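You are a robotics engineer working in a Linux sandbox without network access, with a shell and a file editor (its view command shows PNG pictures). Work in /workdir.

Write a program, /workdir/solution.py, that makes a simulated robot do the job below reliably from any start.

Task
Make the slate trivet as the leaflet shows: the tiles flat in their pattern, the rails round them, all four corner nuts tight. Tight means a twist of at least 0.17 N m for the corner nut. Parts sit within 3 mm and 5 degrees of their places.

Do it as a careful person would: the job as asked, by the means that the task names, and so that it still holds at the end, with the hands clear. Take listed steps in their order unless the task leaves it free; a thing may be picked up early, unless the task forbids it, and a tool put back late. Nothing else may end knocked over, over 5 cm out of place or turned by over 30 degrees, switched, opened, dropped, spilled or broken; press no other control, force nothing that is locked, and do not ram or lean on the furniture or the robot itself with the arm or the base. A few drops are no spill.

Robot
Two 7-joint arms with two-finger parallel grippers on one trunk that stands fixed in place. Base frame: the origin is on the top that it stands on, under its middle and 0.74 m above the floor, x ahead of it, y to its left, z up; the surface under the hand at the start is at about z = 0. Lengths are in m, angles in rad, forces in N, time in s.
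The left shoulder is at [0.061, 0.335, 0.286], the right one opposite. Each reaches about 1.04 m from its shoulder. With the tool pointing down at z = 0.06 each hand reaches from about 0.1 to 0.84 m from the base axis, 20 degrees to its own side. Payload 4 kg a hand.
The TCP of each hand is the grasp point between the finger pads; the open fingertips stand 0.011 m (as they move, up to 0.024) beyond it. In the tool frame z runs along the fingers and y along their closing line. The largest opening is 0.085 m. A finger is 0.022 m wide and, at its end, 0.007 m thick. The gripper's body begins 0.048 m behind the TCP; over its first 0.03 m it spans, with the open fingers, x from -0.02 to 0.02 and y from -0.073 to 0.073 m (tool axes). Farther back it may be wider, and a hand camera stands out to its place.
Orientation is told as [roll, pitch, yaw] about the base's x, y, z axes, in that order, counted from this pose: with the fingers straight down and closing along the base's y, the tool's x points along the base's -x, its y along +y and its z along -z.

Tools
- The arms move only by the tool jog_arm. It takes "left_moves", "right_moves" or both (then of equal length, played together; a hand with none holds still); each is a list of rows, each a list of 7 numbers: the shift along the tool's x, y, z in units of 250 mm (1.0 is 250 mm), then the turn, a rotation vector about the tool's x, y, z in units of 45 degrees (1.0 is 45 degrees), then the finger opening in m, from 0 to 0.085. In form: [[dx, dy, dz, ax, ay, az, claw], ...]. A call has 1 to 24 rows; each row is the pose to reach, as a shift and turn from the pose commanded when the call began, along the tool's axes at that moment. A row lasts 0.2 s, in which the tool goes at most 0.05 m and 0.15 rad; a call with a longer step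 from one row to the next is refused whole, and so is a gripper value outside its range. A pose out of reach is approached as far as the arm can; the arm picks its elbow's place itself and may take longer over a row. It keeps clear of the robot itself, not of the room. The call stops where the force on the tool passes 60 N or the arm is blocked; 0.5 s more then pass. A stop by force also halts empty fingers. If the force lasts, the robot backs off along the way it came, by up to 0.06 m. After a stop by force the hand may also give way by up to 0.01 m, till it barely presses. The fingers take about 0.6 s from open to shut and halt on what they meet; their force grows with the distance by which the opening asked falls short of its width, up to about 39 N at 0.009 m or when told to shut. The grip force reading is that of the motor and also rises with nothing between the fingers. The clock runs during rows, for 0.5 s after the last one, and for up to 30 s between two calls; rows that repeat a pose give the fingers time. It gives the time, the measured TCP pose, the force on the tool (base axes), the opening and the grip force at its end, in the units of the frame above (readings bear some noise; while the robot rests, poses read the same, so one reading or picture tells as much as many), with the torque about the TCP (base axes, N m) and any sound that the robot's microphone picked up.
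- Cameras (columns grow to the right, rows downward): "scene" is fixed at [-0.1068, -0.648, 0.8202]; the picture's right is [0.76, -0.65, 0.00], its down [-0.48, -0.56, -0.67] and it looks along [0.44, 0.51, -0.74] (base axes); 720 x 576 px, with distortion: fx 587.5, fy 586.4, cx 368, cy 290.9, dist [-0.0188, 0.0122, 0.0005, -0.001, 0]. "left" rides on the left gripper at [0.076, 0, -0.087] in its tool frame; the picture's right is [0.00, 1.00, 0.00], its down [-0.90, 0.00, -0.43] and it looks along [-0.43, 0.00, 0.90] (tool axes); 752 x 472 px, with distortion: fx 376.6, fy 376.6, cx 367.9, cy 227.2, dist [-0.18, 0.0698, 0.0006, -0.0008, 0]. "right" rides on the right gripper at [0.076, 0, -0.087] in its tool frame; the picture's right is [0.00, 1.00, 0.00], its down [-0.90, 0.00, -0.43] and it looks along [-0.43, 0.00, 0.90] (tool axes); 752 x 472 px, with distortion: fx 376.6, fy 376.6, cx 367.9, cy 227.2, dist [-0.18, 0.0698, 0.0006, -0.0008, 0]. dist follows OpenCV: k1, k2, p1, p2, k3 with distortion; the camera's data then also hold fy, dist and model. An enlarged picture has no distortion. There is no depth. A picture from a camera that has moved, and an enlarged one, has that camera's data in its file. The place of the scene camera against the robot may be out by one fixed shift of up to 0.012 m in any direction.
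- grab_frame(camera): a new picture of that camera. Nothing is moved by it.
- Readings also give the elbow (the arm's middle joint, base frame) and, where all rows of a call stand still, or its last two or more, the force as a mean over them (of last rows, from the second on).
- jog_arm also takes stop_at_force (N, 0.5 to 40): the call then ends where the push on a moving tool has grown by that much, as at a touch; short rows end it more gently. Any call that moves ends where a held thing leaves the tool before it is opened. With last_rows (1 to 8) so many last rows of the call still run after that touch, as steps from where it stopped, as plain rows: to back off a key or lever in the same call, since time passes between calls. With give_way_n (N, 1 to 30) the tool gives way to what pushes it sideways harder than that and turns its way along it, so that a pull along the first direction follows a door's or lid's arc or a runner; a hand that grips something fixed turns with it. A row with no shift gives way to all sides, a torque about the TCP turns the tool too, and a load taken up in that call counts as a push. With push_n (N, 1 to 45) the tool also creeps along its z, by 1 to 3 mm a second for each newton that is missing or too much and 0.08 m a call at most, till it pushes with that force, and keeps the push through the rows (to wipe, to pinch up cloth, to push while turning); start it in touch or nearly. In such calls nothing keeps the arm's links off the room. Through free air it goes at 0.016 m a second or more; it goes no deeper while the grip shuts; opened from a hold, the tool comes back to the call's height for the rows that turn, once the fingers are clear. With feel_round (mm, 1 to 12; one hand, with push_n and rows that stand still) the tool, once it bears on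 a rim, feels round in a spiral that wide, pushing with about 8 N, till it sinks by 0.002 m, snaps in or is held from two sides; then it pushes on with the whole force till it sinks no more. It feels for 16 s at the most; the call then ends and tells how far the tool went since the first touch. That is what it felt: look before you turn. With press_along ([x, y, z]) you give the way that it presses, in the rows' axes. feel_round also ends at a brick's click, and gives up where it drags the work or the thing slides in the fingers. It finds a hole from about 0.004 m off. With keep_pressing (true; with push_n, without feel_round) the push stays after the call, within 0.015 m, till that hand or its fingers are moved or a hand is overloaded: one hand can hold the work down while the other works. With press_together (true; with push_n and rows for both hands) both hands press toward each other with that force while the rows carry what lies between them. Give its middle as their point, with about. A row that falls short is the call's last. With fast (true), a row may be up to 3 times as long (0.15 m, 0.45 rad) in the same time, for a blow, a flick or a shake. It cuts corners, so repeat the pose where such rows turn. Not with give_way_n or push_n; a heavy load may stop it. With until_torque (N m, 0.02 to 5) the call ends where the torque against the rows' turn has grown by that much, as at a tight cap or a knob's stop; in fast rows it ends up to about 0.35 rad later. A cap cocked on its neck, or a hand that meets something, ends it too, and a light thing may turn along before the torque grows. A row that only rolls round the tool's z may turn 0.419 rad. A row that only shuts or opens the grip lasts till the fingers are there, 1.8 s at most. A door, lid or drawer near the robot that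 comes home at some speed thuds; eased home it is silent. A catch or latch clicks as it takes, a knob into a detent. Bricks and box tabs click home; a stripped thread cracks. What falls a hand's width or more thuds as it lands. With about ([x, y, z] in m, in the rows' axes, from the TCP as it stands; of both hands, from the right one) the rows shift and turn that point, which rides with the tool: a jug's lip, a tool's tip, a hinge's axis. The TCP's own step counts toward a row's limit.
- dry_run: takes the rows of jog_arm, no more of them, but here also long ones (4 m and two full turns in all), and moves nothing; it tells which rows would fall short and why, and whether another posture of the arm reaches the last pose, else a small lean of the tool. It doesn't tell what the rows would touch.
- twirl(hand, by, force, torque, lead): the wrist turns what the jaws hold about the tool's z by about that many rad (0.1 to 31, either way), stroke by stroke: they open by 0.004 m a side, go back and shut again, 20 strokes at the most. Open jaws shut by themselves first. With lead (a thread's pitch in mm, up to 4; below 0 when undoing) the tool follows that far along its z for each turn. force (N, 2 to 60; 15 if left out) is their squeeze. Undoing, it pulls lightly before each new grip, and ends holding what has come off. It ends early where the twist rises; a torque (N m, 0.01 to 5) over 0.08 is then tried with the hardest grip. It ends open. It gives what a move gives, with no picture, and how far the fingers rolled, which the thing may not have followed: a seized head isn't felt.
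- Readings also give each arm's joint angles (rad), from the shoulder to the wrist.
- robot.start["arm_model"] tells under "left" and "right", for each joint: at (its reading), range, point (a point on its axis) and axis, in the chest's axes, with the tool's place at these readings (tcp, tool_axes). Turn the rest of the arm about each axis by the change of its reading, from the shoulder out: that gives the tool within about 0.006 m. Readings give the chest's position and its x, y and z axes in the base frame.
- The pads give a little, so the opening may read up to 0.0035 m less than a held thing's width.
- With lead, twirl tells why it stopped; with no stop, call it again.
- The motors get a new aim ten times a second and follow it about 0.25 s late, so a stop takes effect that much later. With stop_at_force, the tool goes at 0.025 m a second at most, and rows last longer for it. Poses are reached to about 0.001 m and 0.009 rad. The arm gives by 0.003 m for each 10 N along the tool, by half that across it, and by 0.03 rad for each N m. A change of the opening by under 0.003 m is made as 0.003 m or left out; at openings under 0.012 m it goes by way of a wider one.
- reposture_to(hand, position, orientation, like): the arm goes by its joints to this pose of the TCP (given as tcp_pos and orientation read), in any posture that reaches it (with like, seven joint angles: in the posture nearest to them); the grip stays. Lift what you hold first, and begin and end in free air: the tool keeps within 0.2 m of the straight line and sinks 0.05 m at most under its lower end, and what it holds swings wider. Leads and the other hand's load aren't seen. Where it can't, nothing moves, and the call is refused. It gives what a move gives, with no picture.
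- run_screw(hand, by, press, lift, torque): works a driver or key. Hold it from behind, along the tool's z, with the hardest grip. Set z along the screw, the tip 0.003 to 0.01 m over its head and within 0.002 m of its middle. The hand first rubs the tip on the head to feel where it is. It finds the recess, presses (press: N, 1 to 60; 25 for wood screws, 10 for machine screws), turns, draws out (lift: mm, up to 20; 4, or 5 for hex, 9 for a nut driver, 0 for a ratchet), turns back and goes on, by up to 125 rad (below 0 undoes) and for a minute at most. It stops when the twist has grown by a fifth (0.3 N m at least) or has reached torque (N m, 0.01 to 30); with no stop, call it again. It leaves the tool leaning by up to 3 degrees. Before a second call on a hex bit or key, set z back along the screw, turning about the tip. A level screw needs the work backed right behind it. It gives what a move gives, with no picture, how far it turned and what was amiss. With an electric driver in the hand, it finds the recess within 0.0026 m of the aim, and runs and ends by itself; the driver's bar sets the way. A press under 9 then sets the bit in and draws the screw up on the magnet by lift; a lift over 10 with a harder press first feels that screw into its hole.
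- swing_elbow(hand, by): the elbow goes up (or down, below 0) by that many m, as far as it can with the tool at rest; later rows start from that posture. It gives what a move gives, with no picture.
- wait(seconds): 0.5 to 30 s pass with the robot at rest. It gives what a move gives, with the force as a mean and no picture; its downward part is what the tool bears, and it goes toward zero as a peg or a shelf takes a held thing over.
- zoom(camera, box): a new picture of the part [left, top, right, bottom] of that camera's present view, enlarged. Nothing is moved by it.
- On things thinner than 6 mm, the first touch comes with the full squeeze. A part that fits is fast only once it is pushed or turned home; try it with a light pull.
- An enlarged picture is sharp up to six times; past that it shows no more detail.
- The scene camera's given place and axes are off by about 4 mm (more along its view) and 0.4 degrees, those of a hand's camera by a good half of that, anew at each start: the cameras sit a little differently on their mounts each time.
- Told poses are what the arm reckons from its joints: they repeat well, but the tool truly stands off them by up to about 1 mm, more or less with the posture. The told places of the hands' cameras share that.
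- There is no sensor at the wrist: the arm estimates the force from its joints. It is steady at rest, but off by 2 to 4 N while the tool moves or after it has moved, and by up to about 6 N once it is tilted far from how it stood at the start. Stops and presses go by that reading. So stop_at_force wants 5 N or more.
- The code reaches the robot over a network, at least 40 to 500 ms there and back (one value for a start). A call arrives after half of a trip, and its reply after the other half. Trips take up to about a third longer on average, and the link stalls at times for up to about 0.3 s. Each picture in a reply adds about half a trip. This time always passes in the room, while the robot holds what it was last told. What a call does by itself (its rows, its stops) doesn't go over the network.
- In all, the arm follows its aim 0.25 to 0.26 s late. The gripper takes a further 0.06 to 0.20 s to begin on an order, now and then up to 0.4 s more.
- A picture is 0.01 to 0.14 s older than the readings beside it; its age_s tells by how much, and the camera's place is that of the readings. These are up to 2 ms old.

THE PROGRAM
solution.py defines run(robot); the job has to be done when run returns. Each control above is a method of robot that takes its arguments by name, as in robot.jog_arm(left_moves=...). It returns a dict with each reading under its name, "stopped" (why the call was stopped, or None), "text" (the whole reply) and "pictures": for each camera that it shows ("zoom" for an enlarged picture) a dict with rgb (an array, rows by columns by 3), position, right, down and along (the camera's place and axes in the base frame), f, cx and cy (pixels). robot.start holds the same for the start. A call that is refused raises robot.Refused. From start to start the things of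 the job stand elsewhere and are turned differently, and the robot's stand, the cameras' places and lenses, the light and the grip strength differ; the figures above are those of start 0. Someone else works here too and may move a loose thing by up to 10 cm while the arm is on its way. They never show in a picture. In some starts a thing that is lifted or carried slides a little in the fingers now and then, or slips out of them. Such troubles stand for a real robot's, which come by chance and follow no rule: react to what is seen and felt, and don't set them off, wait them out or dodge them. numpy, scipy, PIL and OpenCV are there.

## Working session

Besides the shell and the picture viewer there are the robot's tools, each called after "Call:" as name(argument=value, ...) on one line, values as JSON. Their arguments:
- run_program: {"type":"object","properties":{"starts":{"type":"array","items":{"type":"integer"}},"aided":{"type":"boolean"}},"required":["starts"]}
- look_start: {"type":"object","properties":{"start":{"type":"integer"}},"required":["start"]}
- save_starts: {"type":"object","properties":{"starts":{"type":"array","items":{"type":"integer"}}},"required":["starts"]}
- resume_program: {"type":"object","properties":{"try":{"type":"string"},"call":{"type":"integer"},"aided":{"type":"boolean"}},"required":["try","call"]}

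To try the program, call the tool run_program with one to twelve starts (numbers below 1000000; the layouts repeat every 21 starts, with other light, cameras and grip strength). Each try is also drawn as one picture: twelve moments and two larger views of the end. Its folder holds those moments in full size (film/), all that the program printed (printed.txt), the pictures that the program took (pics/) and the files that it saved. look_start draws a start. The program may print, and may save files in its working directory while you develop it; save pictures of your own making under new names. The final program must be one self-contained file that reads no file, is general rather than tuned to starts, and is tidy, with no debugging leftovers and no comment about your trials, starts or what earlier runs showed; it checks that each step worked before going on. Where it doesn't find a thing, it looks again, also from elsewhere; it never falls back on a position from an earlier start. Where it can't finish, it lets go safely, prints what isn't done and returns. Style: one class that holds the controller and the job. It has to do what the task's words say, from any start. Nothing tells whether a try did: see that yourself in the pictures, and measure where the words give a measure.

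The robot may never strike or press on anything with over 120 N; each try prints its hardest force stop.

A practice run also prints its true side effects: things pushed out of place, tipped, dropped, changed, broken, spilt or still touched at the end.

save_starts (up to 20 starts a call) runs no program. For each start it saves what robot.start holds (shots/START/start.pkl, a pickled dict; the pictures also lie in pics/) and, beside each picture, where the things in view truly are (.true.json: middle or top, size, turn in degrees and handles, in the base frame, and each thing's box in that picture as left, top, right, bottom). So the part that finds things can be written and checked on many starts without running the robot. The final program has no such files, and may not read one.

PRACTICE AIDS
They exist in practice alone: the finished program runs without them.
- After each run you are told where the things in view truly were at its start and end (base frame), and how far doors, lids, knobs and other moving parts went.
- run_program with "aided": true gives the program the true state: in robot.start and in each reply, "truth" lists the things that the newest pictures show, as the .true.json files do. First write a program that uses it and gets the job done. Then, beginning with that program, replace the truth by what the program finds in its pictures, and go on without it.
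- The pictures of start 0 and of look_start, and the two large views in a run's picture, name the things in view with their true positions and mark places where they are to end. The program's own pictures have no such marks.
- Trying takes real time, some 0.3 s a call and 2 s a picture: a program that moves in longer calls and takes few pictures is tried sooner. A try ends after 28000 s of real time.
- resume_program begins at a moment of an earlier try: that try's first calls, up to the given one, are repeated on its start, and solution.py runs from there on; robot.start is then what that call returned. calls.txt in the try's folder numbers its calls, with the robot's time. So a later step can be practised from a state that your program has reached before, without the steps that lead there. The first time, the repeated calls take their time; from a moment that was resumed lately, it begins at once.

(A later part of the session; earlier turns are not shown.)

```bash
cd /workdir && sed -n 1,520p src/e_job.py
```

```text
# ---------------------------------------------------------------- the controller and the job

LOOK_HEIGHT, SURVEY_HEIGHT, PRESS_DEPTH = 0.07, 0.28, 0.0016
SNUG_TORQUE, FIRM_TORQUE = 0.19, 0.27
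PART_NAMES, FLAT_LIES = [name for name in KINDS if family(name) == name], ("nut", "upturned nut")
TABLE = prism(rectangle(-3, 3, -3, 3), -1, 0)
CELLS = np.dstack(np.meshgrid(np.arange(-0.06, 1.2, 0.03), np.arange(-0.9, 0.9, 0.03), [0.0])).reshape(-1, 3)


class TrivetMaker:
    """Finds the kit on the table and puts it together in the leaflet's order.

    Whatever goes wrong on the way raises RuntimeError; the job then takes stock and goes on from what it sees.
    """

    def __init__(self, robot):
        self.robot, self.readings = robot, dict(robot.start)
        self.arms = [make_arm(hand, robot.start) for hand in HANDS]
        self.shoulders = np.array([arm.shoulder for arm in self.arms])
        self.stand = stand_balls(self.shoulders)
        self.steps = leaflet_steps()
        self.seats = [seat for step in self.steps for seat in step]
        self.board = self.leaflet = self.wall = self.odds = self.active = self.lost = None
        self.board_in_doubt, self.inspected, self.detours, self.setbacks = False, False, 0, 0
        self.furniture, self.loose, self.phantoms, self.table_points = [], [], [], list(self.shoulders[:, :2])
        self.dice, self.troubles = np.random.default_rng(0), (RuntimeError, ValueError, robot.Refused)

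    def say(self, text):
        print(f"{self.readings['clock']:7.1f} s  {text}")

    # ------------------------------------------------------------ controls

    def call(self, control, **arguments):
        reply = getattr(self.robot, control)(**arguments)
        self.readings.update(reply)
        return reply

    def read(self, arm, name):
        return np.array(self.readings[f"{arm.hand}_{name}"], float)

    def tool(self, arm):
        return tool_pose(self.readings, arm.hand)

    def station(self, arm):
        station, wrist = stations_of(arm, self.tool(arm)), arm.sign * self.read(arm, "joint angles")[6]
        station[ROLL] = wrist + wrap(station[ROLL] - wrist)
        return station

    def other(self, arm):
        return self.arms[arm is self.arms[0]]

    def reckon(self, arm):
        """Keep track of the pose last commanded, from which rows count; the tool stands within a small step of it."""
        error = unscrew(inverse(arm.aim) @ self.tool(arm))
        arm.aim = arm.aim @ screw(error * np.where(np.abs(error) > np.repeat([0.001, 0.009], 3), 1, 0.25))

    def jog(self, arm, rows, **options):
        """Play rows of shifts, turns and openings; tells whether the hand stopped at a touch."""
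        moves = np.round(np.array(rows) / [*ROW_UNITS, 1], 6).tolist()
        stopped = self.call("jog_arm", **{f"{arm.hand}_moves": moves}, **options)["stopped"]
        arm.aim = arm.aim @ screw(rows[-1][:6])
        self.reckon(arm)
        self.feel_load(arm)
        if stopped and not options:
            arm.mishaps.append(self.station(arm))
            raise RuntimeError(f"the {arm.hand} hand was stopped: {stopped}")
        return bool(stopped)

    def feel_load(self, arm):
        if arm.load and self.read(arm, "opening") < KINDS[arm.load.name].width - 0.006:
            self.lost = Item(name=arm.load.name, frame=self.tool(arm) @ inverse(arm.load.grip))
            arm.load = None
            raise RuntimeError(f"the {self.lost.name} slipped out of the {arm.hand} hand")

    def play(self, arm, path, **options):
        """Go through tool poses; tells whether the hand stopped at a touch."""
        for first in range(0, len(path), MOST_ROWS):
            back, poses = inverse(arm.aim), path[first:first + MOST_ROWS]
            if self.jog(arm, [[*unscrew(back @ frame), arm.claw] for frame in poses], **options):
                return True
            if np.abs(shortfall(self.tool(arm), poses[-1]) / np.repeat([0.012, 0.04], 3)).max() > 1:
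                arm.mishaps.append(stations_of(arm, poses[-1]))
                raise RuntimeError(f"the {arm.hand} hand fell short of its aim")
        return False

    def line(self, start, goal, step=ROW_SHIFT):
        change = unscrew(inverse(start) @ goal)
        count = 1 + int(max(np.linalg.norm(change[:3]) / step, np.linalg.norm(change[3:]) / ROW_TURN))
        return [start @ screw(change * k / count) for k in range(1, count + 1)]

    def move(self, arm, goal):
        self.play(arm, self.line(arm.aim, goal))

    def lift(self, arm, by):
        self.move(arm, raised(arm.aim, by))

    def lower(self, arm, height, force=8, line=UP):
        """Go down a line slowly till the TCP is at this height; tells whether something was touched on the way."""
        goal = pose(*line * (height - arm.aim[2, 3]) / line[2]) @ arm.aim
        return self.play(arm, self.line(arm.aim, goal, 0.005), stop_at_force=force)

    def settle(self, arm, goal, within, points):
        """Go to a pose near by, so exactly that these points in tool axes are over their places.

        The arm moves in small steps, so it comes at the pose anew till that is so.
        """
        def miss():
            return np.hypot(*(carry(self.tool(arm), points) - carry(goal, points))[:, :2].T).max()

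        self.move(arm, goal)
        for allowed in within + np.linspace(0, 0.0003, 7):
            if np.linalg.norm(self.read(arm, "ft_force")) > 12:
                arm.mishaps.append(self.station(arm))
                raise RuntimeError(f"the {arm.hand} hand touches something")
            if allowed - 0.0007 < miss() < allowed + 0.0005:
                self.snap(arm)
            if miss() < allowed:
                break
            side = self.dice.uniform(0, TURN)
            self.play(arm, [pose(0.003 * np.cos(side), 0.003 * np.sin(side), 0.002) @ goal @ pose(yaw=0.03), goal])

    def set_claw(self, arm, opening):
        arm.claw = min(WIDE_OPEN, float(opening))
        self.jog(arm, [[0, 0, 0, 0, 0, 0, arm.claw]])

    # ------------------------------------------------------------ getting about

    def cover(self, arm):
        """Balls that cover the hand and what it holds, in tool axes."""
        hand = hand_balls(min(WIDE_OPEN, max(arm.claw, self.read(arm, "opening"))))
        return np.vstack([hand, load_balls(arm.load.name, arm.load.grip)]) if arm.load else hand

    def balls(self, arm):
        return arm_balls(arm, self.read(arm, "joint angles"), self.cover(arm))

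    def sweep(self, arm, path):
        """The balls that an arm covers at each pose of a path from where it is: its elbow swings along."""
        return arm_balls(arm, follow(arm, self.read(arm, "joint angles"), path), self.cover(arm))

    def clearance(self, balls, others=None):
        """How far each set of balls stays from the furniture, the stand and other balls; fingertips get the least margin."""
        room = [outside(solid, balls[..., :3]) - balls[..., 3] for solid in self.furniture]
        room += [ball_gaps(balls, self.stand) - np.minimum(balls[..., 3] - 0.009, 0.008)]
        room += [] if others is None else [ball_gaps(balls, others) - 0.02]
        return np.min(room, 0).min(-1)

    def effort(self, arm, tools, opening):
        """How awkward each of a stack of tool poses is for an arm; infinite where it can't take the pose."""
        flat = tools.reshape(-1, 4, 4)
        stations, costs = stations_of(arm, flat), np.full(len(flat), np.inf)
        near = (np.abs(stations[:, REACH] - 0.45) < 0.28) & (np.abs(stations[:, ROLL]) < 3.0)
        if near.any():
            stations = stations[near]
            angles = postures(arm, stations)
            balls = arm_balls(arm, angles, hand_balls(min(opening, WIDE_OPEN)))
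            room, bulk = self.clearance(balls), balls[:, balls[0, :, 3] > 0.015]
            studs = np.c_[carry(self.board, [stud.corners[8:].mean(0) for stud in STUDS]), np.zeros(4)]
            good = reaches(arm, angles, flat[near], 0.025) & (room > 0.005)
            good &= (lowest(bulk) > 0.018) & (ball_gaps(bulk, studs).min(-1) > 0.003)
            good &= (outside(placed(FRAMED_BOARD, self.board), bulk[..., :3]) - bulk[..., 3]).min(-1) > -0.003
            rise = (TRAVEL_HEIGHT - lowest(balls)).clip(0)[:, None, None] * (0, 0, 1, 0)
            good &= self.clearance(np.hstack([balls + rise / 2, balls + rise])) > -0.001
            excess = np.c_[0.04 - room, np.hypot(*stations[:, OUTWARD:].T), np.abs(stations[:, ROLL]) - 2.2,
                           np.abs(angles[:, 0]) - 1.8, 0.8 - angles[:, 3], angles[:, 3] - 2.3, 0.2 - angles[:, 5],
                           stations[:, REACH] - 0.7, 0.28 - np.hypot(*(flat[near, :2, 3] - self.other(arm).shoulder[:2]).T)]
            cost = excess.clip(0) @ (200, 10, 4, 12, 6, 12, 4, 500, 400)
            for mishap in arm.mishaps:
                cost += 12 * (way_length(mishap, stations) < 0.4)
            costs[near] = np.where(good, cost, np.inf)
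        return costs.reshape(tools.shape[:-2])

    def approach_cost(self, arm, tools):
        return way_length(self.station(arm), stations_of(arm, tools)) + 5 * (arm is not self.active)

    def route(self, arm, end, others=None):
        """Tool poses that lead to a station clear of everything, and the balls that they sweep; None if there are none."""
        local, start, angles = self.cover(arm), self.station(arm), self.read(arm, "joint angles")
        lifted = np.array([start, end])
        for station, tool in zip(lifted, tools_at(arm, lifted)):
            station[HEIGHT] += max(0, TRAVEL_HEIGHT - (carry(tool, local[:, :3])[:, 2] - local[:, 3]).min())
        for attempt in range(120):
            mix = np.sort(self.dice.uniform(-0.3, 1.3, (2, 6)), 0).clip(0, 1) if attempt > 3 else np.outer((0.2, 0.8), np.ones(6))
            vias = lifted[0] + mix * (lifted[1] - lifted[0])
            vias[:, HEIGHT] += (0, 0.04, 0.1, 0.2)[attempt % 4]
            vias += self.dice.normal(size=(2, 6)) * (0.3, 0.1, 0, 0.6, 0.15, 0.15) * min(1, max(0, attempt - 3) / 30)
            corners = [start, lifted[0], *(vias if attempt else []), lifted[1], end]
            legs = [leg(arm, a, b) for a, b in zip(corners, corners[1:])]
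            path = tools_at(arm, np.vstack([start, *legs]))
            joints = follow(arm, angles, path)
            balls = arm_balls(arm, joints, local)
            room, up, down = self.clearance(balls, others), len(legs[0]), len(path) - len(legs[-1])
            if (reaches(arm, joints, path, -0.01)[1:].all() and lowest(balls[up:down]).min() > TRAVEL_HEIGHT - 0.006
                    and room[down - 1:].min() > -0.004 and room[up:down].min() > min(0.025, room[up], room[down - 1]) - 0.003):
                return Item(path=path[1:], balls=balls)
        return None

    def travel(self, arm, goal, opening=None):
        """Take a hand to a tool pose anywhere, with the other arm out of its way."""
        self.active, arm.claw = arm, arm.claw if opening is None else min(WIDE_OPEN, opening)
        if not arm.load:
            self.straighten(arm)
        end, idle = stations_of(arm, goal), self.other(arm)
        route = self.route(arm, end)
        if route and not self.make_way(idle, route.balls.reshape(-1, 4)):
            route = self.route(arm, end, self.balls(idle))
        if route is None:
            arm.mishaps.append(end)
            self.make_way(arm, self.balls(idle) + (0, 0, 0, 0.15))
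            self.straighten(arm, 0.55 if arm.load else 0)
            raise RuntimeError(f"the {arm.hand} hand has no clear way")
        self.play(arm, route.path)

    def make_way(self, arm, swept):
        """Park an arm clear of the balls that the other will sweep; tells whether it is clear."""
        if ball_gaps(self.balls(arm), swept).min() > 0.05:
            return True
        self.straighten(arm)
        here, gap = self.station(arm), ball_gaps(self.balls(arm), swept).min()
        for count, bearing, near, high in ((300, 1.6, 0.27, 0.42), (900, 1.9, 0.19, 0.55)):
            parks = self.dice.uniform((-bearing, near, 0.15, -2.2, 0, 0), (bearing, 0.5, high, 2.2, 0, 0), (count, 6))
            parks[::2, ROLL] = np.clip(here[ROLL], -2, 2)
            balls = arm_balls(arm, postures(arm, parks), self.cover(arm))
            room, over_board = (np.array([ball_gaps(park, others).min() for park in balls])
                                for others in (swept, np.c_[self.board[None, :3, 3], 0.2]))
            cost = self.effort(arm, tools_at(arm, parks), WIDE_OPEN) + way_length(here, parks)
            cost += 60 * (0.2 - room).clip(0) + 20 * (0.2 - over_board).clip(0) + np.where(room > max(0.025, gap), 0, np.inf)
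            for index in np.argsort(cost)[:min(4, np.isfinite(cost).sum())]:
                route = self.route(arm, parks[index], self.balls(self.other(arm)))
                if route:
                    self.play(arm, route.path)
                    return True
        return gap > 0.025

    def clear_path(self, arm, path):
        """Make sure that an arm has room to follow a path of tool poses."""
        balls = self.sweep(arm, path)
        if self.clearance(balls).min() < -0.012 or not self.make_way(self.other(arm), balls.reshape(-1, 4)):
            arm.mishaps.append(stations_of(arm, path[-1]))
            raise RuntimeError(f"the {arm.hand} arm has no room to go on")

    def straighten(self, arm, allowed=0.55):
        """Bring an arm back to its elbow-up posture if it has strayed from that."""
        if np.abs(postures(arm, self.station(arm)[None])[0] - self.read(arm, "joint angles")).max() < allowed:
            return
        if self.station(arm)[HEIGHT] < 0.13:
            self.lift(arm, 0.14 - self.station(arm)[HEIGHT])
        here, angles = self.station(arm), self.read(arm, "joint angles")
        ends = here + self.dice.normal(size=(150, 6)) * (0.3, 0.08, 0.05, 0.3, 0, 0)
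        ends = ends.clip((-1.5, 0.3, 0.16, -2.6, 0, 0), (1.5, 0.62, 0.38, 2.6, 0, 0))
        goals = postures(arm, ends)
        balls = arm_balls(arm, np.linspace(angles, goals, 20), self.cover(arm))
        room = self.clearance(balls, self.balls(self.other(arm)))
        good = (room.min(0) > np.minimum(0.02, room[0] - 0.003)) & (lowest(balls).min(0) > TRAVEL_HEIGHT)
        cost = np.abs(goals - angles).max(1) + 30 * (0.06 - room.min(0)).clip(0) + np.where(good, 0, np.inf)
        cost += self.effort(arm, tools_at(arm, ends), WIDE_OPEN) / 5
        for index in np.argsort(cost)[:min(4, np.isfinite(cost).sum())]:
            position, orientation = told_pose(tools_at(arm, ends[index]))
            with suppress(self.robot.Refused):
                self.call("reposture_to", hand=arm.hand, position=position, orientation=orientation, like=goals[index].tolist())
                self.reckon(arm)
                return

    # ------------------------------------------------------------ looking

    def view_of(self, picture, arm=None):
        """A picture of an arm's camera, or of the scene camera, with what the robot itself hides marked."""
        view = make_view(picture)
        view.told, view.trust = view.frame, 1.0 if arm else 0.15
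        block_balls(view, np.vstack([self.balls(other) for other in self.arms if other is not arm]))
        if arm:
            view.frame = camera_and_tool(arm, view.told)[0]
            block_fingers(view, self.tool(arm), min(WIDE_OPEN, self.read(arm, "opening")))
        view.tint = table_tint(view)
        if arm:
            arm.tint = view.tint if arm.tint is None else arm.tint
            view.usual_light, view.tint[1:] = arm.tint[0], arm.tint[1:]
        return view

    def snap(self, arm):
        """Take a picture with a hand's camera, and sharpen the readings of that hand's pose by the camera's."""
        picture = self.call("grab_frame", camera=arm.hand)["pictures"][arm.hand]
        told = make_camera(picture).frame
        compare_camera(arm, self.tool(arm), told)
        self.readings.update(zip((f"{arm.hand}_tcp_pos", f"{arm.hand}_orientation"), told_pose(camera_and_tool(arm, told)[1])))
        return picture

    def look(self, arm):
        return self.view_of(self.snap(arm), arm)

    def masked(self, view):
        """A view without the robot's stand and the leaflet, whose drawings look like parts."""
        view = Item(**{**vars(view), "blocked": view.blocked.copy()})
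        block_balls(view, self.stand)
        block_out(view, placed(LEAFLET, self.leaflet).corners, 2)
        return view

    def laid_parts(self):
        return [seat for seat in self.seats if seat.laid is not None]

    def assembly(self):
        """The board with all that has been laid on it, as one model."""
        model = joined([(BOARD, np.eye(4))] + [(KINDS[seat.name].shape, seat.laid) for seat in self.laid_parts()])
        model.solids += STUDS
        return model

    def things(self, but=None):
        """The name and solid of everything on the table but one loose part."""
        return ([("board", placed(BOARD.body, self.board))]
                + [(seat.name, body(seat.name, self.board @ seat.laid)) for seat in self.laid_parts()]
                + [(part.name, body(part.name, part.frame)) for part in self.loose if part is not but])

    def clutter(self, but=None):
        return [solid for _, solid in self.things(but)] + [placed(stud, self.board) for stud in STUDS]

    def free_seats(self, name):
        return [seat for seat in self.seats if seat.name == family(name) and seat.laid is None]

    def on_board(self, part):
        return outside(prism(BOARD.outline, -1, 1), carry(inverse(self.board), part.frame[:3, 3])) < 0

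    def in_work_area(self, view, part):
        """Whether a part is on the table, between the robot's stand and the wall."""
        place = part.frame[:3, 3]
        return (place[0] > CELLS[0, 0] and outside(placed(WALL, self.wall), place) > 0
                and (outside(placed(BOARD.body, self.board), place) < 0.15 or table_round(view, part.frame)))

    def wanted(self, name):
        """How many parts of a kind must be lying about."""
        return len(self.free_seats(name)) - sum(family(arm.load.name) == family(name) for arm in self.arms if arm.load)

    def known(self, name):
        return [part for part in self.loose if family(part.name) == family(name)]

    def forget(self, *parts):
        self.loose = [other for other in self.loose if not any(other is part for part in parts)]

    def dismiss(self, part):
        """A part can't be felt where it seemed to lie: it has to be looked for elsewhere."""
        self.forget(part)
        self.lost = part
        self.phantoms.append(part.frame[:3, 3])

    def locate_board(self, view, blockers=(), guesses=None):
        """Measure the board anew; what lies on it goes along."""
        model, snug, results = self.assembly(), (0.0015, 0.0015, 0.001, 0.003, 0.003, 0.008), []
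        blockers = [*blockers, placed(LEAFLET, self.leaflet)]
        for guess in guesses or [levelled(self.board, BOARD_HEIGHT)]:
            results.append(fit(view, model, guess, snug, blockers))
            if results[-1].share < 0.6:
                rough = fit(view, model, guess, (0.008, 0.008, 0, 0, 0, 0.05), blockers)
                results.append(fit(view, model, rough.frame, snug, blockers))
        best = max(results, key=lambda result: result.share * (result.seen > 30))
        self.board_in_doubt = best.share < 0.55 or best.seen <= 30
        if self.board_in_doubt:
            raise RuntimeError("the board isn't where it was")
        for part in filter(self.on_board, self.loose):
            part.frame = best.frame @ inverse(self.board) @ part.frame
        self.board = best.frame

    def match(self, view, part, guess, reach):
        """Fit a part near a guess; the merit is 0 if it isn't there."""
        sort, loose = KINDS[part.name], float(askew(guess))
        lever = np.abs(sort.shape.outline).max() if sort.period else np.inf
        slack = (reach * (2 if part.name.endswith("rail") else 1), reach, 0.0015 * loose, 0.05 * loose,
                 0.002 / lever * loose, 0.6 * reach / lever)
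        result = fit(view, sort.shape, guess, slack, self.clutter(part))
        hue = hue_fit(view, part.name, result.frame)
        least = np.interp(hue, (0.4, 0.8), (0.93, 0.55) if sort.shape.plain else (0.8, 0.62))
        result.merit = result.support * (0.4 + 0.6 * hue) * (1 - 15 * reach) * (result.whole > 0.2 and result.share > least)
        return result

    def rests(self, part, frame):
        """The ways in which a part may have come to rest at about this place."""
        solids = [solid for _, solid in self.things(part)]
        narrow, wide = (resting(part.name, frame, solids, margin) for margin in (-0.003, 0.002))
        return [narrow] if np.allclose(narrow, wide, atol=0.002) else [narrow, wide]

    def spot(self, view, part, guesses=()):
        """Measure a part where it is thought to lie; tells whether it is there."""
        guesses = [rest for guess in (part.frame, *guesses) for rest in [guess] + (self.rests(part, guess) if askew(guess) else [])]
        best = max((self.match(view, part, guess, reach) for guess in guesses for reach in (0.0015, 0.005)),
                   key=lambda result: result.merit)
        if best.merit:
            part.frame, part.distance = best.frame, np.linalg.norm(best.frame[:3, 3] - view.frame[:3, 3])
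        return best.merit > 0

    def strays(self, view, name, middle, radius):
        """Where a picture may show a part that lies on others or has fallen over: each time its merit, and the part."""
        part, sort, things = loose_part(name, None), KINDS[name], self.things()
        alike = [other for other in self.loose if KINDS[family(other.name)] is KINDS[family(name)]]
        guesses = [self.board @ raised(seat.frame, rise) for seat in self.free_seats(name) for rise in (0, sort.release)
                   if not sort.shape.plain and name == seat.name]
        # Its patch of colour tells little of how a nut on its rim is turned.
        turns, least = (8, 0.48) if name == "tipped nut" else (1, 0.22 if sort.shape.plain else 0.32)
        for level in (0.004, BOARD_HEIGHT + 0.002, BOARD_HEIGHT + 0.014):
            for place, turn in itertools.product(stray_places(view, name, level, middle, radius, things), range(turns)):
                for rest in self.rests(part, place @ pose(yaw=turn * TURN / turns)):
                    if abs(rest[2, 3] - level) < 0.012:
                        guesses += self.rests(part, self.match(view, part, rest, 0.006).frame)
        for result in [self.match(view, part, guess, 0.002) for guess in guesses if guess[2, 2] > 0.87]:
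            merit = result.merit * result.whole * (0.75 if askew(result.frame) else 1)
            touching = gaps([body(name, result.frame)], [solid for _, solid in things])[0] < 0.01
            fallen_over = (name not in PART_NAMES and result.share > 0.8
                           and colour_fit(view, name, result.frame)[2] > (0.6 if name in STANDING else 0.7))
            if (merit > least and (touching or fallen_over) and self.in_work_area(view, result)
                    and not any(apart(result, other) < 0.02 for other in alike)
                    and not any(np.linalg.norm(result.frame[:3, 3] - place) < 0.004 for place in self.phantoms)):
                yield merit, loose_part(name, result.frame)

    def find_stray(self, view, name, middle, radius):
        """Look closely at the likeliest place of a part that doesn't lie as parts do at the start, and note it if it is there."""
        view = self.masked(view)
        found = [pair for lie in KINDS if family(lie) == family(name) for pair in self.strays(view, lie, middle, radius)]
        if not found:
            return
        part = max(found, key=lambda pair: pair[0])[1]
        self.loose.append(part)
        try:
            self.look_closely(part)
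        except RuntimeError:
            if self.lost is not part:
                raise
            self.lost = None
            self.phantoms.append(part.frame[:3, 3])

    def notice(self, view, middle, radius):
        """Note the parts that a picture shows lying on the table round a point."""
        view = self.masked(view)
        block_out(view, carry(self.board, prism(BOARD.outline, -0.012, 0).corners))
        found = find_parts(view, [name for name in PART_NAMES if self.wanted(name)], middle, radius)
        found = [part for part in found if not self.on_board(part) and self.in_work_area(view, part)]
        for part in found:
            part.distance = np.linalg.norm(part.frame[:3, 3] - view.frame[:3, 3])
            same = next((old for old in self.known(part.name) if apart(old, part) < 0.015), None)
            if same is None:
                # A stretch of a long rail looks like a short one.
                if any(overlap(old, part) and self.match(view, old, old.frame, 0.0015).merit
                       for old in self.known("long rail") if part.name != old.name):
                    continue
                self.forget(*[old for old in self.loose if overlap(old, part)])
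                unseen = [old for old in self.known(part.name) if all(apart(old, new) > 0.015 for new in found)]
                if unseen and len(self.known(part.name)) >= self.wanted(part.name):
                    self.forget(min(unseen, key=lambda old: apart(old, part)))
                self.loose.append(part)
            elif part.distance < same.distance or apart(same, part) > 0.003:
                same.frame, same.distance = nearest_turn(part.name, part.frame, same.frame), part.distance
                self.table_points.append(part.frame[:2, 3])

    def lookouts(self, height):
        """Poses from which a hand can survey the table, each with the cells that it would see."""
        stances = [(reach, roll, 0) for reach in (0.3, 0.43, 0.56, 0.68) for roll in (-2.3, -1.2, 0, 1.2, 2.3)] + [(0.66, 0, 0.5)]
        bearings = np.arange(-1.6, 1.7, 0.32) + self.dice.uniform(-0.16, 0.16)
        stations = np.array([(bearing, reach, height, roll, lean, 0) for bearing in bearings for reach, roll, lean in stances])
        out = []
        for arm in self.arms:
            tools = tools_at(arm, stations)
            for tool, cost in zip(tools, self.effort(arm, tools, WIDE_OPEN)):
                if np.isfinite(cost) and np.linalg.norm(tool[:2, 3] - self.board[:2, 3]) < 0.6:
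                    seen = self.shows(Item(**{**vars(arm.camera), "frame": tool @ arm.camera.frame}))
                    out.append(Item(arm=arm, tool=tool, cost=cost, seen=seen))
        return out

    def shows(self, view):
        eye = view.frame[:3, 3]
        return (in_sight(view, project(view, CELLS), 25) & (unit(eye - CELLS)[:, 2] > 0.6)
                & ~hides(placed(LEAFLET, self.leaflet), CELLS, eye))

    def odds_round(self, frame, spread):
        """How likely a part is in each cell of the table, if it lies about this far from a place."""
        odds = np.exp(-(np.linalg.norm(CELLS[:, :2] - frame[:2, 3], axis=1) / spread) ** 4) + 0.003
        return odds * (outside(placed(WALL, self.wall), CELLS) > 0.01)

    def survey(self, names, odds, most_views, height=SURVEY_HEIGHT):
        """Look over the table till all parts of these kinds are known; the odds go down where it has been searched."""
        lookouts = self.lookouts(height)
        for _ in range(min(most_views, len(lookouts))):
            if all(len(self.known(name)) >= self.wanted(name) for name in names):
                return
            gains = [odds @ out.seen / (10 + out.cost + self.approach_cost(out.arm, out.tool)) for out in lookouts]
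            best = lookouts.pop(int(np.argmax(gains * self.dice.uniform(0.9, 1, len(gains)))))
            odds[best.seen] *= 0.6
            self.travel(best.arm, best.tool, WIDE_OPEN)
            view = self.look(best.arm)
            middle = view.frame[:2, 3] + 0.12 * view.frame[:2, 2]
            odds[self.shows(self.masked(view))] *= 0.4
            self.notice(view, middle, 1.7 * height)
            if len(names) == 1 and len(self.known(names[0])) < self.wanted(names[0]):
                self.find_stray(view, names[0], middle, height)

    # ------------------------------------------------------------ getting to know the place

    def find_room(self):
        """Find the board, the leaflet and the wall."""
        pictures = self.robot.start["pictures"]
        views = [self.view_of(pictures[arm.hand], arm) for arm in self.arms] + [self.view_of(pictures["scene"])]
        for attempt in range(4):
            for view in views:
                block_balls(view, self.stand)
            self.board = find_board(views)
            self.leaflet = None if self.board is None else find_leaflet(views, self.board)
            if self.leaflet is not None:
                break
            if attempt == 3:
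                raise RuntimeError("the board and its leaflet can't be found")
            for arm in self.arms:
                self.move(arm, raised(self.tool(arm), 0.02) @ pose(yaw=0.7 * np.sign(self.station(arm)[ROLL])))
                views.append(self.look(arm))
        for view in views:
            block_out(view, placed(LEAFLET, self.leaflet).corners, 4)
        self.wall = find_wall(views, self.leaflet)
        if self.wall is None:
            self.wall = self.leaflet @ pose(y=STAND_DEPTH)
        self.furniture = furniture(self.leaflet, self.wall, self.shoulders)
        self.table_points += list(carry(self.board, BOARD.body.corners)[:, :2])

    def calibrate(self, arm):
        """Find how a hand's camera truly sits, from the lines on the board seen from several sides."""
        tools = np.array([[pose(*self.board[:2, 3], z, yaw) @ pose(x=0.15 * z) @ TOOL_DOWN for z in (0.1, 0.17)]
                          for yaw in np.arange(0, TURN, TURN / 24)])
        costs, rolls = self.effort(arm, tools, WIDE_OPEN).max(1), stations_of(arm, tools[:, 0])[:, ROLL]
```

```bash
cd /workdir && sed -n 520,900p src/e_job.py
```

```text
        costs, rolls = self.effort(arm, tools, WIDE_OPEN).max(1), stations_of(arm, tools[:, 0])[:, ROLL]
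        order = [k for k in np.argsort(-rolls * np.sign(self.station(arm)[ROLL])) if costs[k] < costs.min() + 3]
        if not order:
            raise RuntimeError(f"the {arm.hand} hand can't get over the board")
        seen = []
        for count, k in enumerate(np.linspace(0, len(order) - 1, 4).round().astype(int)):
            self.travel(arm, tools[order[k], 1 - count % 2], WIDE_OPEN)
            view = self.look(arm)
            result = fit(view, BOARD, levelled(self.board, BOARD_HEIGHT), (0.005, 0.005, 0.003, 0.01, 0.01, 0.02))
            self.board_in_doubt = result.share < 0.5
            if self.board_in_doubt:
                raise RuntimeError("the board isn't where it was")
            result.good &= result.edges[:, 13] == LINE
            seen.append((view, result))
        spread, start = np.r_[np.repeat([0.003, 0.004], 3), 0.01, 0.01, 0.05], levelled(self.board, BOARD_HEIGHT)

        def misfit(change):
            for view, _ in seen:
                view.frame = camera_and_tool(arm, view.told)[0] @ screw(change[:6])
            board = start @ pose(change[6], change[7], 0, change[8])
            return np.concatenate([misses(view, result, board) for view, result in seen] + [change / spread])

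        solution = least_squares(misfit, np.zeros(9), x_scale=spread, loss="soft_l1")
        if np.percentile(np.abs(misfit(solution.x)), 90) > 1.0:
            raise RuntimeError(f"the views of the {arm.hand} camera disagree")
        arm.mount, self.board = screw(solution.x[:6]), start @ pose(*solution.x[6:8], 0, solution.x[8])
        for view, _ in seen:
            self.notice(view, self.board[:2, 3], 0.3)
        return [view for view, _ in seen]

    def overlook(self, height):
        """Take a hand to where its camera sees all of the board."""
        arm = next((arm for arm in self.arms if arm.load), None)
        tools = np.array([pose(*self.board[:2, 3], height, heading(self.board) + yaw) @ pose(x=0.02) @ TOOL_DOWN
                          for yaw in np.add.outer((-np.pi / 2, np.pi / 2), np.linspace(-3, 3, 7) * height).ravel()])
        arm, index = self.easiest([arm] if arm else self.arms, tools[None], WIDE_OPEN, 3)
        self.travel(arm, tools[index], None if arm.load else WIDE_OPEN)
        return arm

    def find_board_again(self):
        """Look for the board round where it was, from well above."""
        arm = self.overlook(0.24)
        view = self.look(arm)
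        plan = chart(view, BOARD_HEIGHT, self.board[:2, 3], 0.32, 0.004)
        evidence = np.where(plan.seen, 1 - likeness("table", plan.tones), 0.5)
        guesses = [raised(guess, BOARD_HEIGHT) for guess in best_places(plan, evidence, BOARD, np.pi, 0.014, 0.25)[:3]]
        guesses = [nearest_turn("long rail", guess, self.board) for guess in guesses] + [levelled(self.board, BOARD_HEIGHT)]
        self.locate_board(view, self.load_solids(arm), guesses)

    # ------------------------------------------------------------ planning

    def easiest(self, arms, tools, opening, whim=0.0):
        """The arm, and the index along the stack's second axis, for which all tool poses along its first are easiest.

        After setbacks the choice is less strict, so that what has failed isn't just repeated.
        """
        whim += min(15, 2 * self.setbacks)
        costs = np.array([self.effort(arm, tools, opening).max(0) + self.approach_cost(arm, tools[0]) for arm in arms])
        if not np.isfinite(costs.min()):
            raise RuntimeError("no hand can get there")
        k, index = np.unravel_index((costs + whim * self.dice.random(costs.shape)).argmin(), costs.shape)
        return arms[k], index

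    def handling(self, arm, name, frames, ways):
        """The effort of holding a part at each of these poses in each way and turn, and the tool's poses."""
        tools = np.array(frames)[:, None, None] @ ways
        return self.effort(arm, np.stack([tools, drawn_back(tools, LOOK_HEIGHT)]), KINDS[name].width + 0.016).max(0), tools

    def finger_room(self, part, grip):
        """How far each finger can stand off a part on the way down to it; 0 if they don't fit."""
        others, tool, width = self.clutter(part) + [TABLE], part.frame @ grip, KINDS[part.name].width
        return next((room for room in (0.008, 0.005, 0.003) if gaps(
            finger_solids(tool, width + 2 * room) + finger_solids(tool, width), others)[0] > 0.0018), 0)

    def landing(self, seat, grip):
        """Where, in board axes, to set a part down for a seat; None if there is no room.

        A tile lands where the fingers have room, and from where it can be slid to its seat.
        """
        if not seat.name.endswith("tile"):
            return seat.frame
        others = [placed(solid, inverse(self.board)) for solid in self.clutter()]
        tile = body(seat.name, raised(seat.frame, 0.002))
        solids, best = [tile] + finger_solids(seat.frame @ grip, KINDS[seat.name].width + 0.007), np.zeros(3)
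        for reach, step in ((0.052, 0.002), (0.002, 0.0002)):
            shifts = best + level_grid(reach, step)
            shifts = shifts[outside(prism(BOARD.outline, -1, 1), seat.frame[:3, 3] + shifts) < -0.018]
            room = gaps(solids, others, shifts)
            shifts, room = shifts[room > -0.0008], room[room > -0.0008]
            free = free_ways(tile, others, shifts) if len(shifts) else []
            if not np.any(free):
                return None
            choice = np.argmax(np.minimum(room, 0.0025) - 0.015 * np.linalg.norm(shifts, axis=1) - ~free)
            best = shifts[choice]
        return pose(*best) @ seat.frame if room[choice] > 0.0003 else None

    def free_places(self, name, turns=8, off_board=0.0):
        """Poses in which a part can be put on the table, at least this far from the board."""
        points = self.dice.uniform((0.1, -0.7, 0), (0.8, 0.7, 0), (500, 3))
        points = points[(Delaunay(self.table_points).find_simplex(points[:, :2]) >= 0)
                        & (outside(placed(BOARD.body, self.board), points) > off_board)]
        others, frames = self.clutter() + self.furniture[:2], []
        for yaw in self.dice.uniform(0, TURN, turns):
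            free = points[gaps([body(name, pose(yaw=yaw))], others, points) > 0.03]
            frames += [pose(*point, yaw) for point in self.dice.permutation(free)[:10]]
        frames = [frame for frame in frames if self.clearance(load_balls(name, inverse(frame))) > 0.03]
        if not frames:
            raise RuntimeError("there is no free place on the table")
        return np.array(frames)

    def turning_sites(self, arm):
        """Places on the table where a hand can lean far enough both ways to turn a nut over, the easiest first."""
        sites = self.free_places("nut", 40, 0.15)
        tools = sites @ np.array([[pose(z=0.025) @ tilted(TURNING_TILT - turn)] for turn in np.linspace(0, np.pi / 2, 4)])
        costs = self.effort(arm, tools, NUT_WIDTH + 0.01).max(0) + self.approach_cost(arm, tools[2])
        return list(sites[np.argsort(costs)[:np.isfinite(costs).sum()]])

    def targets(self, arm, name, seats):
        """Where an arm would take a part: to these seats, or, if it is a nut that has fallen over, to a site for turning it."""
        return [self.board @ seat.frame for seat in seats] if name in PART_NAMES else self.turning_sites(arm)[:1]

    def spots(self, name, seats):
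        """Free places on the table, each with the effort of taking a part on from there."""
        frames, ways = self.free_places(name), ways_to_hold(name, KINDS[name].tilt)
        onward = np.full(len(frames), np.inf)
        for arm in self.arms:
            if targets := self.targets(arm, name, seats):
                taking = self.handling(arm, name, frames, ways)[0].min(2)
                giving = self.handling(arm, name, targets, ways)[0].min((0, 2))
                onward = np.minimum(onward, (taking + giving).min(1))
        return frames, onward

    def plan_pick(self, parts, seats, by_way_of_table=False):
        """The arm, part and grip with which a part gets most easily to a seat, or to a free place; None if none does."""
        name, options = parts[0].name, []
        ways = ways_to_hold(name, max(TILTS) if by_way_of_table else KINDS[name].tilt)
        if any(askew(part.frame) or (name.endswith("rail") and self.on_board(part)) for part in parts):
            ways = raised(ways, 0.003)
        spots, onward = self.spots(name, seats) if by_way_of_table else ([], [0])
        for arm in self.arms:
            targets = spots if by_way_of_table else self.targets(arm, name, seats)
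            taking, starts = self.handling(arm, name, [part.frame for part in parts], ways)
            if len(targets) and np.isfinite(taking).any():
                giving, ends = self.handling(arm, name, targets, ways)
                between = way_length(stations_of(arm, starts)[:, None, :, :, None], stations_of(arm, ends)[:, :, None])
                costs = ((taking + self.approach_cost(arm, starts))[:, None, :, :, None] + between
                         + (giving + np.reshape(onward, (-1, 1, 1)))[:, :, None])
                options += [(costs[index], arm, index) for index in zip(*np.nonzero(np.isfinite(costs)))]
        rooms, landings, plans = {}, {}, []
        for cost, arm, (part, target, way, first, second) in sorted(options, key=lambda option: option[0]):
            if plans and cost > min(plan.cost for plan in plans):
                break
            if (part, way, first) not in rooms:
                rooms[part, way, first] = self.finger_room(parts[part], ways[way, first])
            if rooms[part, way, first] and (target, way, second) not in landings:
                landings[target, way, second] = by_way_of_table or self.landing(seats[target], ways[way, second]) is not None
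            if rooms[part, way, first] and landings[target, way, second]:
                plans.append(Item(cost=cost + 800 * (0.008 - rooms[part, way, first]), arm=arm, part=parts[part],
                                  grip=ways[way, first], relay=by_way_of_table))
        return min(plans, key=lambda plan: plan.cost, default=None)

    def better_place(self, part, seats):
        """The shift that makes a part easier to take: away from what crowds it, and into easy reach."""
        shifts, others, name = level_grid(0.12, 0.008), self.clutter(part) + self.furniture[:2], part.name
        shifts = shifts[free_ways(body(name, raised(part.frame, 0.002)), others, shifts) & (np.abs(shifts).max(1) > 0.01)]
        places = part.frame[:3, 3] + shifts
        if self.on_board(part):
            usable = outside(prism(BOARD.outline, -1, 1), carry(inverse(self.board), places)) < -0.018
        else:
            usable = Delaunay([*self.table_points, *circle(*part.frame[:2, 3], 0.03, 6)]).find_simplex(places[:, :2]) >= 0
        if not usable.any():
            raise RuntimeError(f"the {name} is hemmed in")
        chosen = self.dice.permutation(np.flatnonzero(usable))[:80]
        shifts, places, ways = shifts[chosen], places[chosen], ways_to_hold(name, 0.5)
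        crowding = np.mean([(0.008 - gaps(finger_solids(part.frame @ grip, KINDS[name].width), others, shifts)).clip(0)
                            for grip in ways_to_hold(name, 0).reshape(-1, 4, 4)], 0)
        awkward = np.min([self.handling(arm, name, [pose(*shift) @ part.frame for shift in shifts], ways)[0]
                          for arm in self.arms], (0, 2, 3))
        spots, onward = self.spots(name, seats)
        remote = cdist(places, spots[onward <= onward.min() + 5, :3, 3]).min(1)
        cost = 10 * crowding + np.where(awkward < 25, 0.004 * awkward, 0.1 + remote) + 0.1 * np.linalg.norm(shifts, axis=1)
        for shift in shifts[np.argsort(cost)[:20]]:
            with suppress(RuntimeError):
                self.plan_touch(part, shift)
                return shift
        raise RuntimeError(f"the {name} can be neither taken nor slid")

    def plan_touch(self, part, shift, touches=None):
        """The arm, its pose for dragging a part by the top, and its pose for looking at the part, both in part axes."""
        sort, yaws = KINDS[part.name], heading(self.tool(self.active)) + np.arange(0, TURN, TURN / 24)
        points = np.array([[pose(*carry(part.frame, (x, y, sort.shape.top)), yaw)]
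                           for x, y in touches or sort.touches for yaw in yaws])
        for cramped in (False, True):
            tilts = (0, 0.12, -0.12, 0.3, -0.3, 0.5, -0.5, 0.7, -0.7, 0.85, 1.0, 1.15) if cramped else (0, 0.3, -0.4, 0.6)
            tips = np.array([tilted(tilt) @ pose(FINGER_HALF * np.sign(tilt), 0, -tip_length(DRAG_OPENING)) for tilt in tilts])
            tools = (points @ tips).reshape(-1, 4, 4)
            lookouts = drawn_back(tools, LOOK_HEIGHT) if cramped else (points @ pose(0.035, 0, 0.04) @ tips).reshape(-1, 4, 4)
            options = np.array([tools, lookouts, pose(*shift / 2) @ tools, pose(*shift) @ tools, pose(*shift) @ lookouts])
            with suppress(RuntimeError):
                arm, index = self.easiest(self.arms, options, DRAG_OPENING)
                return arm, *(inverse(part.frame) @ options[:2, index])
        raise RuntimeError(f"no hand can touch the {part.name}")

    # ------------------------------------------------------------ handling parts

    def find_near(self, arm, part, guesses=()):
        """Look at a loose part from close by, and at what lies round it; tells whether it is where it was."""
        view, before = self.look(arm), part.frame
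        if self.on_board(part):
            self.locate_board(view, [body(part.name, part.frame)])
            guesses = [part.frame @ inverse(before) @ guess for guess in guesses]
        else:
            self.notice(view, before[:2, 3], 0.12)
        if not any(part is other for other in self.loose):
            return False
        if not self.spot(view, part, guesses):
            self.forget(part)
            self.lost = part
            raise RuntimeError(f"the {part.name} isn't where it was")
        return np.abs(shortfall(part.frame, before) / np.repeat([0.012, 0.15], 3)).max() < 1

    def pick(self, plan):
        arm, part, width = plan.arm, plan.part, KINDS[plan.part.name].width
        part.reaches += 1
        self.travel(arm, part.frame @ drawn_back(plan.grip, LOOK_HEIGHT), width + 0.03)
        room = self.find_near(arm, part) and self.finger_room(part, plan.grip)
        if room:
            self.grasp(arm, part, plan.grip, room, 0.022)
            arm.load.relay = plan.relay

    def grasp(self, arm, part, grip, room, hover):
        """Come down on a part from this high, each finger standing this far off it, and take hold of it."""
        width, goal = KINDS[part.name].width, part.frame @ grip
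        arm.claw = opening = min(WIDE_OPEN, width + 2 * room)
        self.clear_path(arm, self.line(arm.aim, goal))
        self.settle(arm, part.frame @ raised(grip, hover), room / 4, [(0, width / 2, 0), (0, -width / 2, 0)])
        if self.lower(arm, goal[2, 3], line=part.frame[:3, 2]) and self.tool(arm)[2, 3] > goal[2, 3] + 0.003:
            raise RuntimeError(f"the fingers met something on the way down to the {part.name}")
        grip = grip @ pose(*(inverse(goal) @ self.tool(arm))[:3, 3] * (1, 0, 1))
        self.set_claw(arm, 0)
        if not -0.004 < self.read(arm, "opening") - width < 0.0025:
            if self.read(arm, "opening") < width / 3:
                self.dismiss(part)
            self.set_claw(arm, opening)
            raise RuntimeError(f"the fingers did not close on the {part.name} as they should")
        arm.load = Item(name=part.name, grip=grip, relay=False, tries=0)
        self.table_points.append(part.frame[:2, 3])
        self.forget(part)

    def load_solids(self, arm):
        return [body(arm.load.name, self.tool(arm) @ inverse(arm.load.grip))] if arm.load else []

    def match_load(self, arm, view, name):
        """Fit a kind of part to what a hand holds, which may have slid; the result's pose is that of the tool."""
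        tool, model, spin = self.tool(arm), joined([(KINDS[name].shape, inverse(arm.load.grip))]), float(KINDS[name].period > 0)
        snug = (0.0015, 0.0006, 0.001, 0.002, 0.006, 0.005 * spin)
        results = [fit(view, model, tool, snug)]
        # A rail matches along its sides wherever it has slid to.
        if results[0].share < 0.88 or name.endswith("rail"):
            for reach, slid in [(0.006, 0), (0.012, 0)] + [(0.003, 0.006 * k) for k in range(-4, 5)]:
                rough = fit(view, model, tool @ pose(x=slid), (reach, 0.0007, 0.7 * reach, 0.004, 15 * reach, 0.01 * spin))
                results.append(fit(view, model, rough.frame, snug))
        for result in results:
            result.name, result.slid = name, np.linalg.norm((result.frame - tool)[:3, 3])
        return max(results, key=lambda result: (result.support - 0.35) * result.seen - 100 * result.slid)

    def check_load(self, arm, view):
        """Measure how a held part sits in the fingers, and whether a nut is the right way up."""
        load = arm.load
        results = [self.match_load(arm, view, name) for name in (FLAT_LIES if load.name in FLAT_LIES else [load.name])]
        best = max(results, key=lambda result: result.support - 20 * result.slid)
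        if best.share < 0.6:
            raise RuntimeError(f"it can't be seen how the {load.name} sits in the fingers")
        load.name, load.grip = best.name, load.grip @ inverse(best.frame) @ self.tool(arm)

    def let_go(self, arm, frame):
        self.loose.append(loose_part(arm.load.name, frame))
        arm.load = None
        self.set_claw(arm, self.read(arm, "opening") + 0.007)
        return self.loose[-1]

    def release(self, arm, frame, guesses=()):
        """Let go of a part, lift the hand and look where the part has come to lie."""
        part = self.let_go(arm, frame)
        self.lift(arm, LOOK_HEIGHT)
        self.find_near(arm, part, guesses)

    def deliver(self, arm, due):
        """Take a held part to a seat if it is due and that can be done, or else to a free place on the table."""
        load, seats = arm.load, self.free_seats(arm.load.name)
        load.tries += 1
        ways = like_turns(load.name)[None] @ load.grip
        due = due and load.tries <= 4
        if due and load.name not in PART_NAMES:
            if sites := self.turning_sites(arm):
                return self.turn_upright(arm, sites[0])
        elif due and not load.relay:
            costs, tools = self.handling(arm, load.name, [self.board @ seat.frame for seat in seats], ways)
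            costs = (costs + self.approach_cost(arm, tools))[:, 0]
            for index in np.argsort(costs, axis=None)[:np.isfinite(costs).sum()]:
                seat, turn = np.unravel_index(index, costs.shape)
                target = self.landing(seats[seat], ways[0, turn])
                if target is not None:
                    load.grip = ways[0, turn]
                    return self.lay(arm, seats[seat], target)
        frames, onward = self.spots(load.name, seats)
        costs, tools = self.handling(arm, load.name, frames, ways)
        costs = (costs + self.approach_cost(arm, tools))[:, 0] + np.minimum(onward, 100)[:, None]
        if not np.isfinite(costs.min()):
            raise RuntimeError(f"there is no place to put the {load.name} down")
        spot, turn = np.unravel_index(costs.argmin(), costs.shape)
        load.grip = ways[0, turn]
        self.take_to_table(arm, frames[spot])
        return self.release(arm, frames[spot])

    def take_to_table(self, arm, frame):
        self.travel(arm, raised(frame @ arm.load.grip, LOOK_HEIGHT))
        view = self.look(arm)
        if arm.load.name == "upturned nut":
            with suppress(RuntimeError):
                self.check_load(arm, view)
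        self.notice(view, frame[:2, 3], 0.15)
        if gaps([body(arm.load.name, frame)], self.clutter())[0] < 0.02:
            raise RuntimeError("the place on the table isn't free")
        self.set_down(arm, frame)

    def set_down(self, arm, frame):
        goal = frame @ arm.load.grip
        self.move(arm, raised(goal, 0.03))
        if not self.lower(arm, goal[2, 3] - 0.009, 7):
            raise RuntimeError("the table isn't felt where it should be")

    def turn_upright(self, arm, site):
        """Set a nut upright by quarter turns; for each the fingers, leaning far over, take it anew from the table."""
        arm.load.grip = pose(yaw=-heading(arm.load.grip @ TOOL_DOWN)) @ arm.load.grip
        self.take_to_table(arm, site)
        while arm.load.name != "nut":
            part = self.let_go(arm, levelled(self.tool(arm) @ inverse(arm.load.grip), 0))
            turned, before, after = quarter_turn(part.name)
            self.lift(arm, 0.006)
            self.grasp(arm, part, before, 0.004, 0.006)
            arm.load.name, arm.load.grip = turned, after @ inverse(before) @ arm.load.grip
            self.lift(arm, 0.03)
            self.set_down(arm, part.frame)
        self.release(arm, levelled(self.tool(arm) @ inverse(arm.load.grip), 0))

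    def lay(self, arm, seat, target):
        """Set a held part down on the board."""
        load, sort, tile = arm.load, KINDS[seat.name], seat.name.endswith("tile")
        if seat.name == "short rail" and seat.failures > 1:
            seat.failures = 0
            for other in self.laid_at_end(seat, "black tile", "grey tile"):
                self.reopen(other)
            raise RuntimeError("the end tiles may be in the short rail's way")
        self.travel(arm, raised(self.board @ target, TRAVEL_HEIGHT + 0.002 - BOARD_HEIGHT - target[2, 3]) @ load.grip)
        view = self.look(arm)
        self.check_load(arm, view)
        if load.name != seat.name:
            raise RuntimeError("the nut in the fingers is upside down")
        self.locate_board(view, self.load_solids(arm))
        target = self.landing(seat, load.grip)
        if target is None:
            raise RuntimeError(f"there is no room to set the {seat.name} down")
        dither = self.dice.normal(size=3) * (0.0005, 0.0005, 0.003) * (load.tries > 1)
        goal = self.board @ target @ pose(dither[0], dither[1], 0, dither[2]) @ load.grip
        clear = (RAIL_HEIGHT if tile else STUD_HEIGHT) + 0.005 - target[2, 3]
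        points = load_balls(seat.name, load.grip)[:, :3]
        self.settle(arm, raised(goal, clear), 0.0005 if sort.period else 0.00035, points if sort.period else [points.mean(0)])
        self.lower(arm, goal[2, 3] + sort.release - 0.002 * (seat.name == "nut"), 8 if sort.period else 6)
        if not tile and self.tool(arm)[2, 3] - goal[2, 3] - sort.release > 0.003:
            self.jog(arm, [[0, 0, 0, 0, 0, 0, arm.claw]] * 2, push_n=8, feel_round=2)
        short = self.tool(arm)[2, 3] - goal[2, 3] - sort.release
        if short > 0.003:
            self.move(arm, raised(goal, clear))
            seat.failures, self.inspected = seat.failures + 1, False
            raise RuntimeError(f"the {seat.name} stopped {1000 * short:.0f} mm above its place")
        self.release(arm, self.board @ target, [] if tile else [raised(self.board @ target, sort.release)])

    def laid_at_end(self, seat, *names):
        """The laid parts of these kinds at the same end of the board as a seat."""
        return [other for other in self.laid_parts() if other.name in names and other.frame[0, 3] * seat.frame[0, 3] > 0]
```

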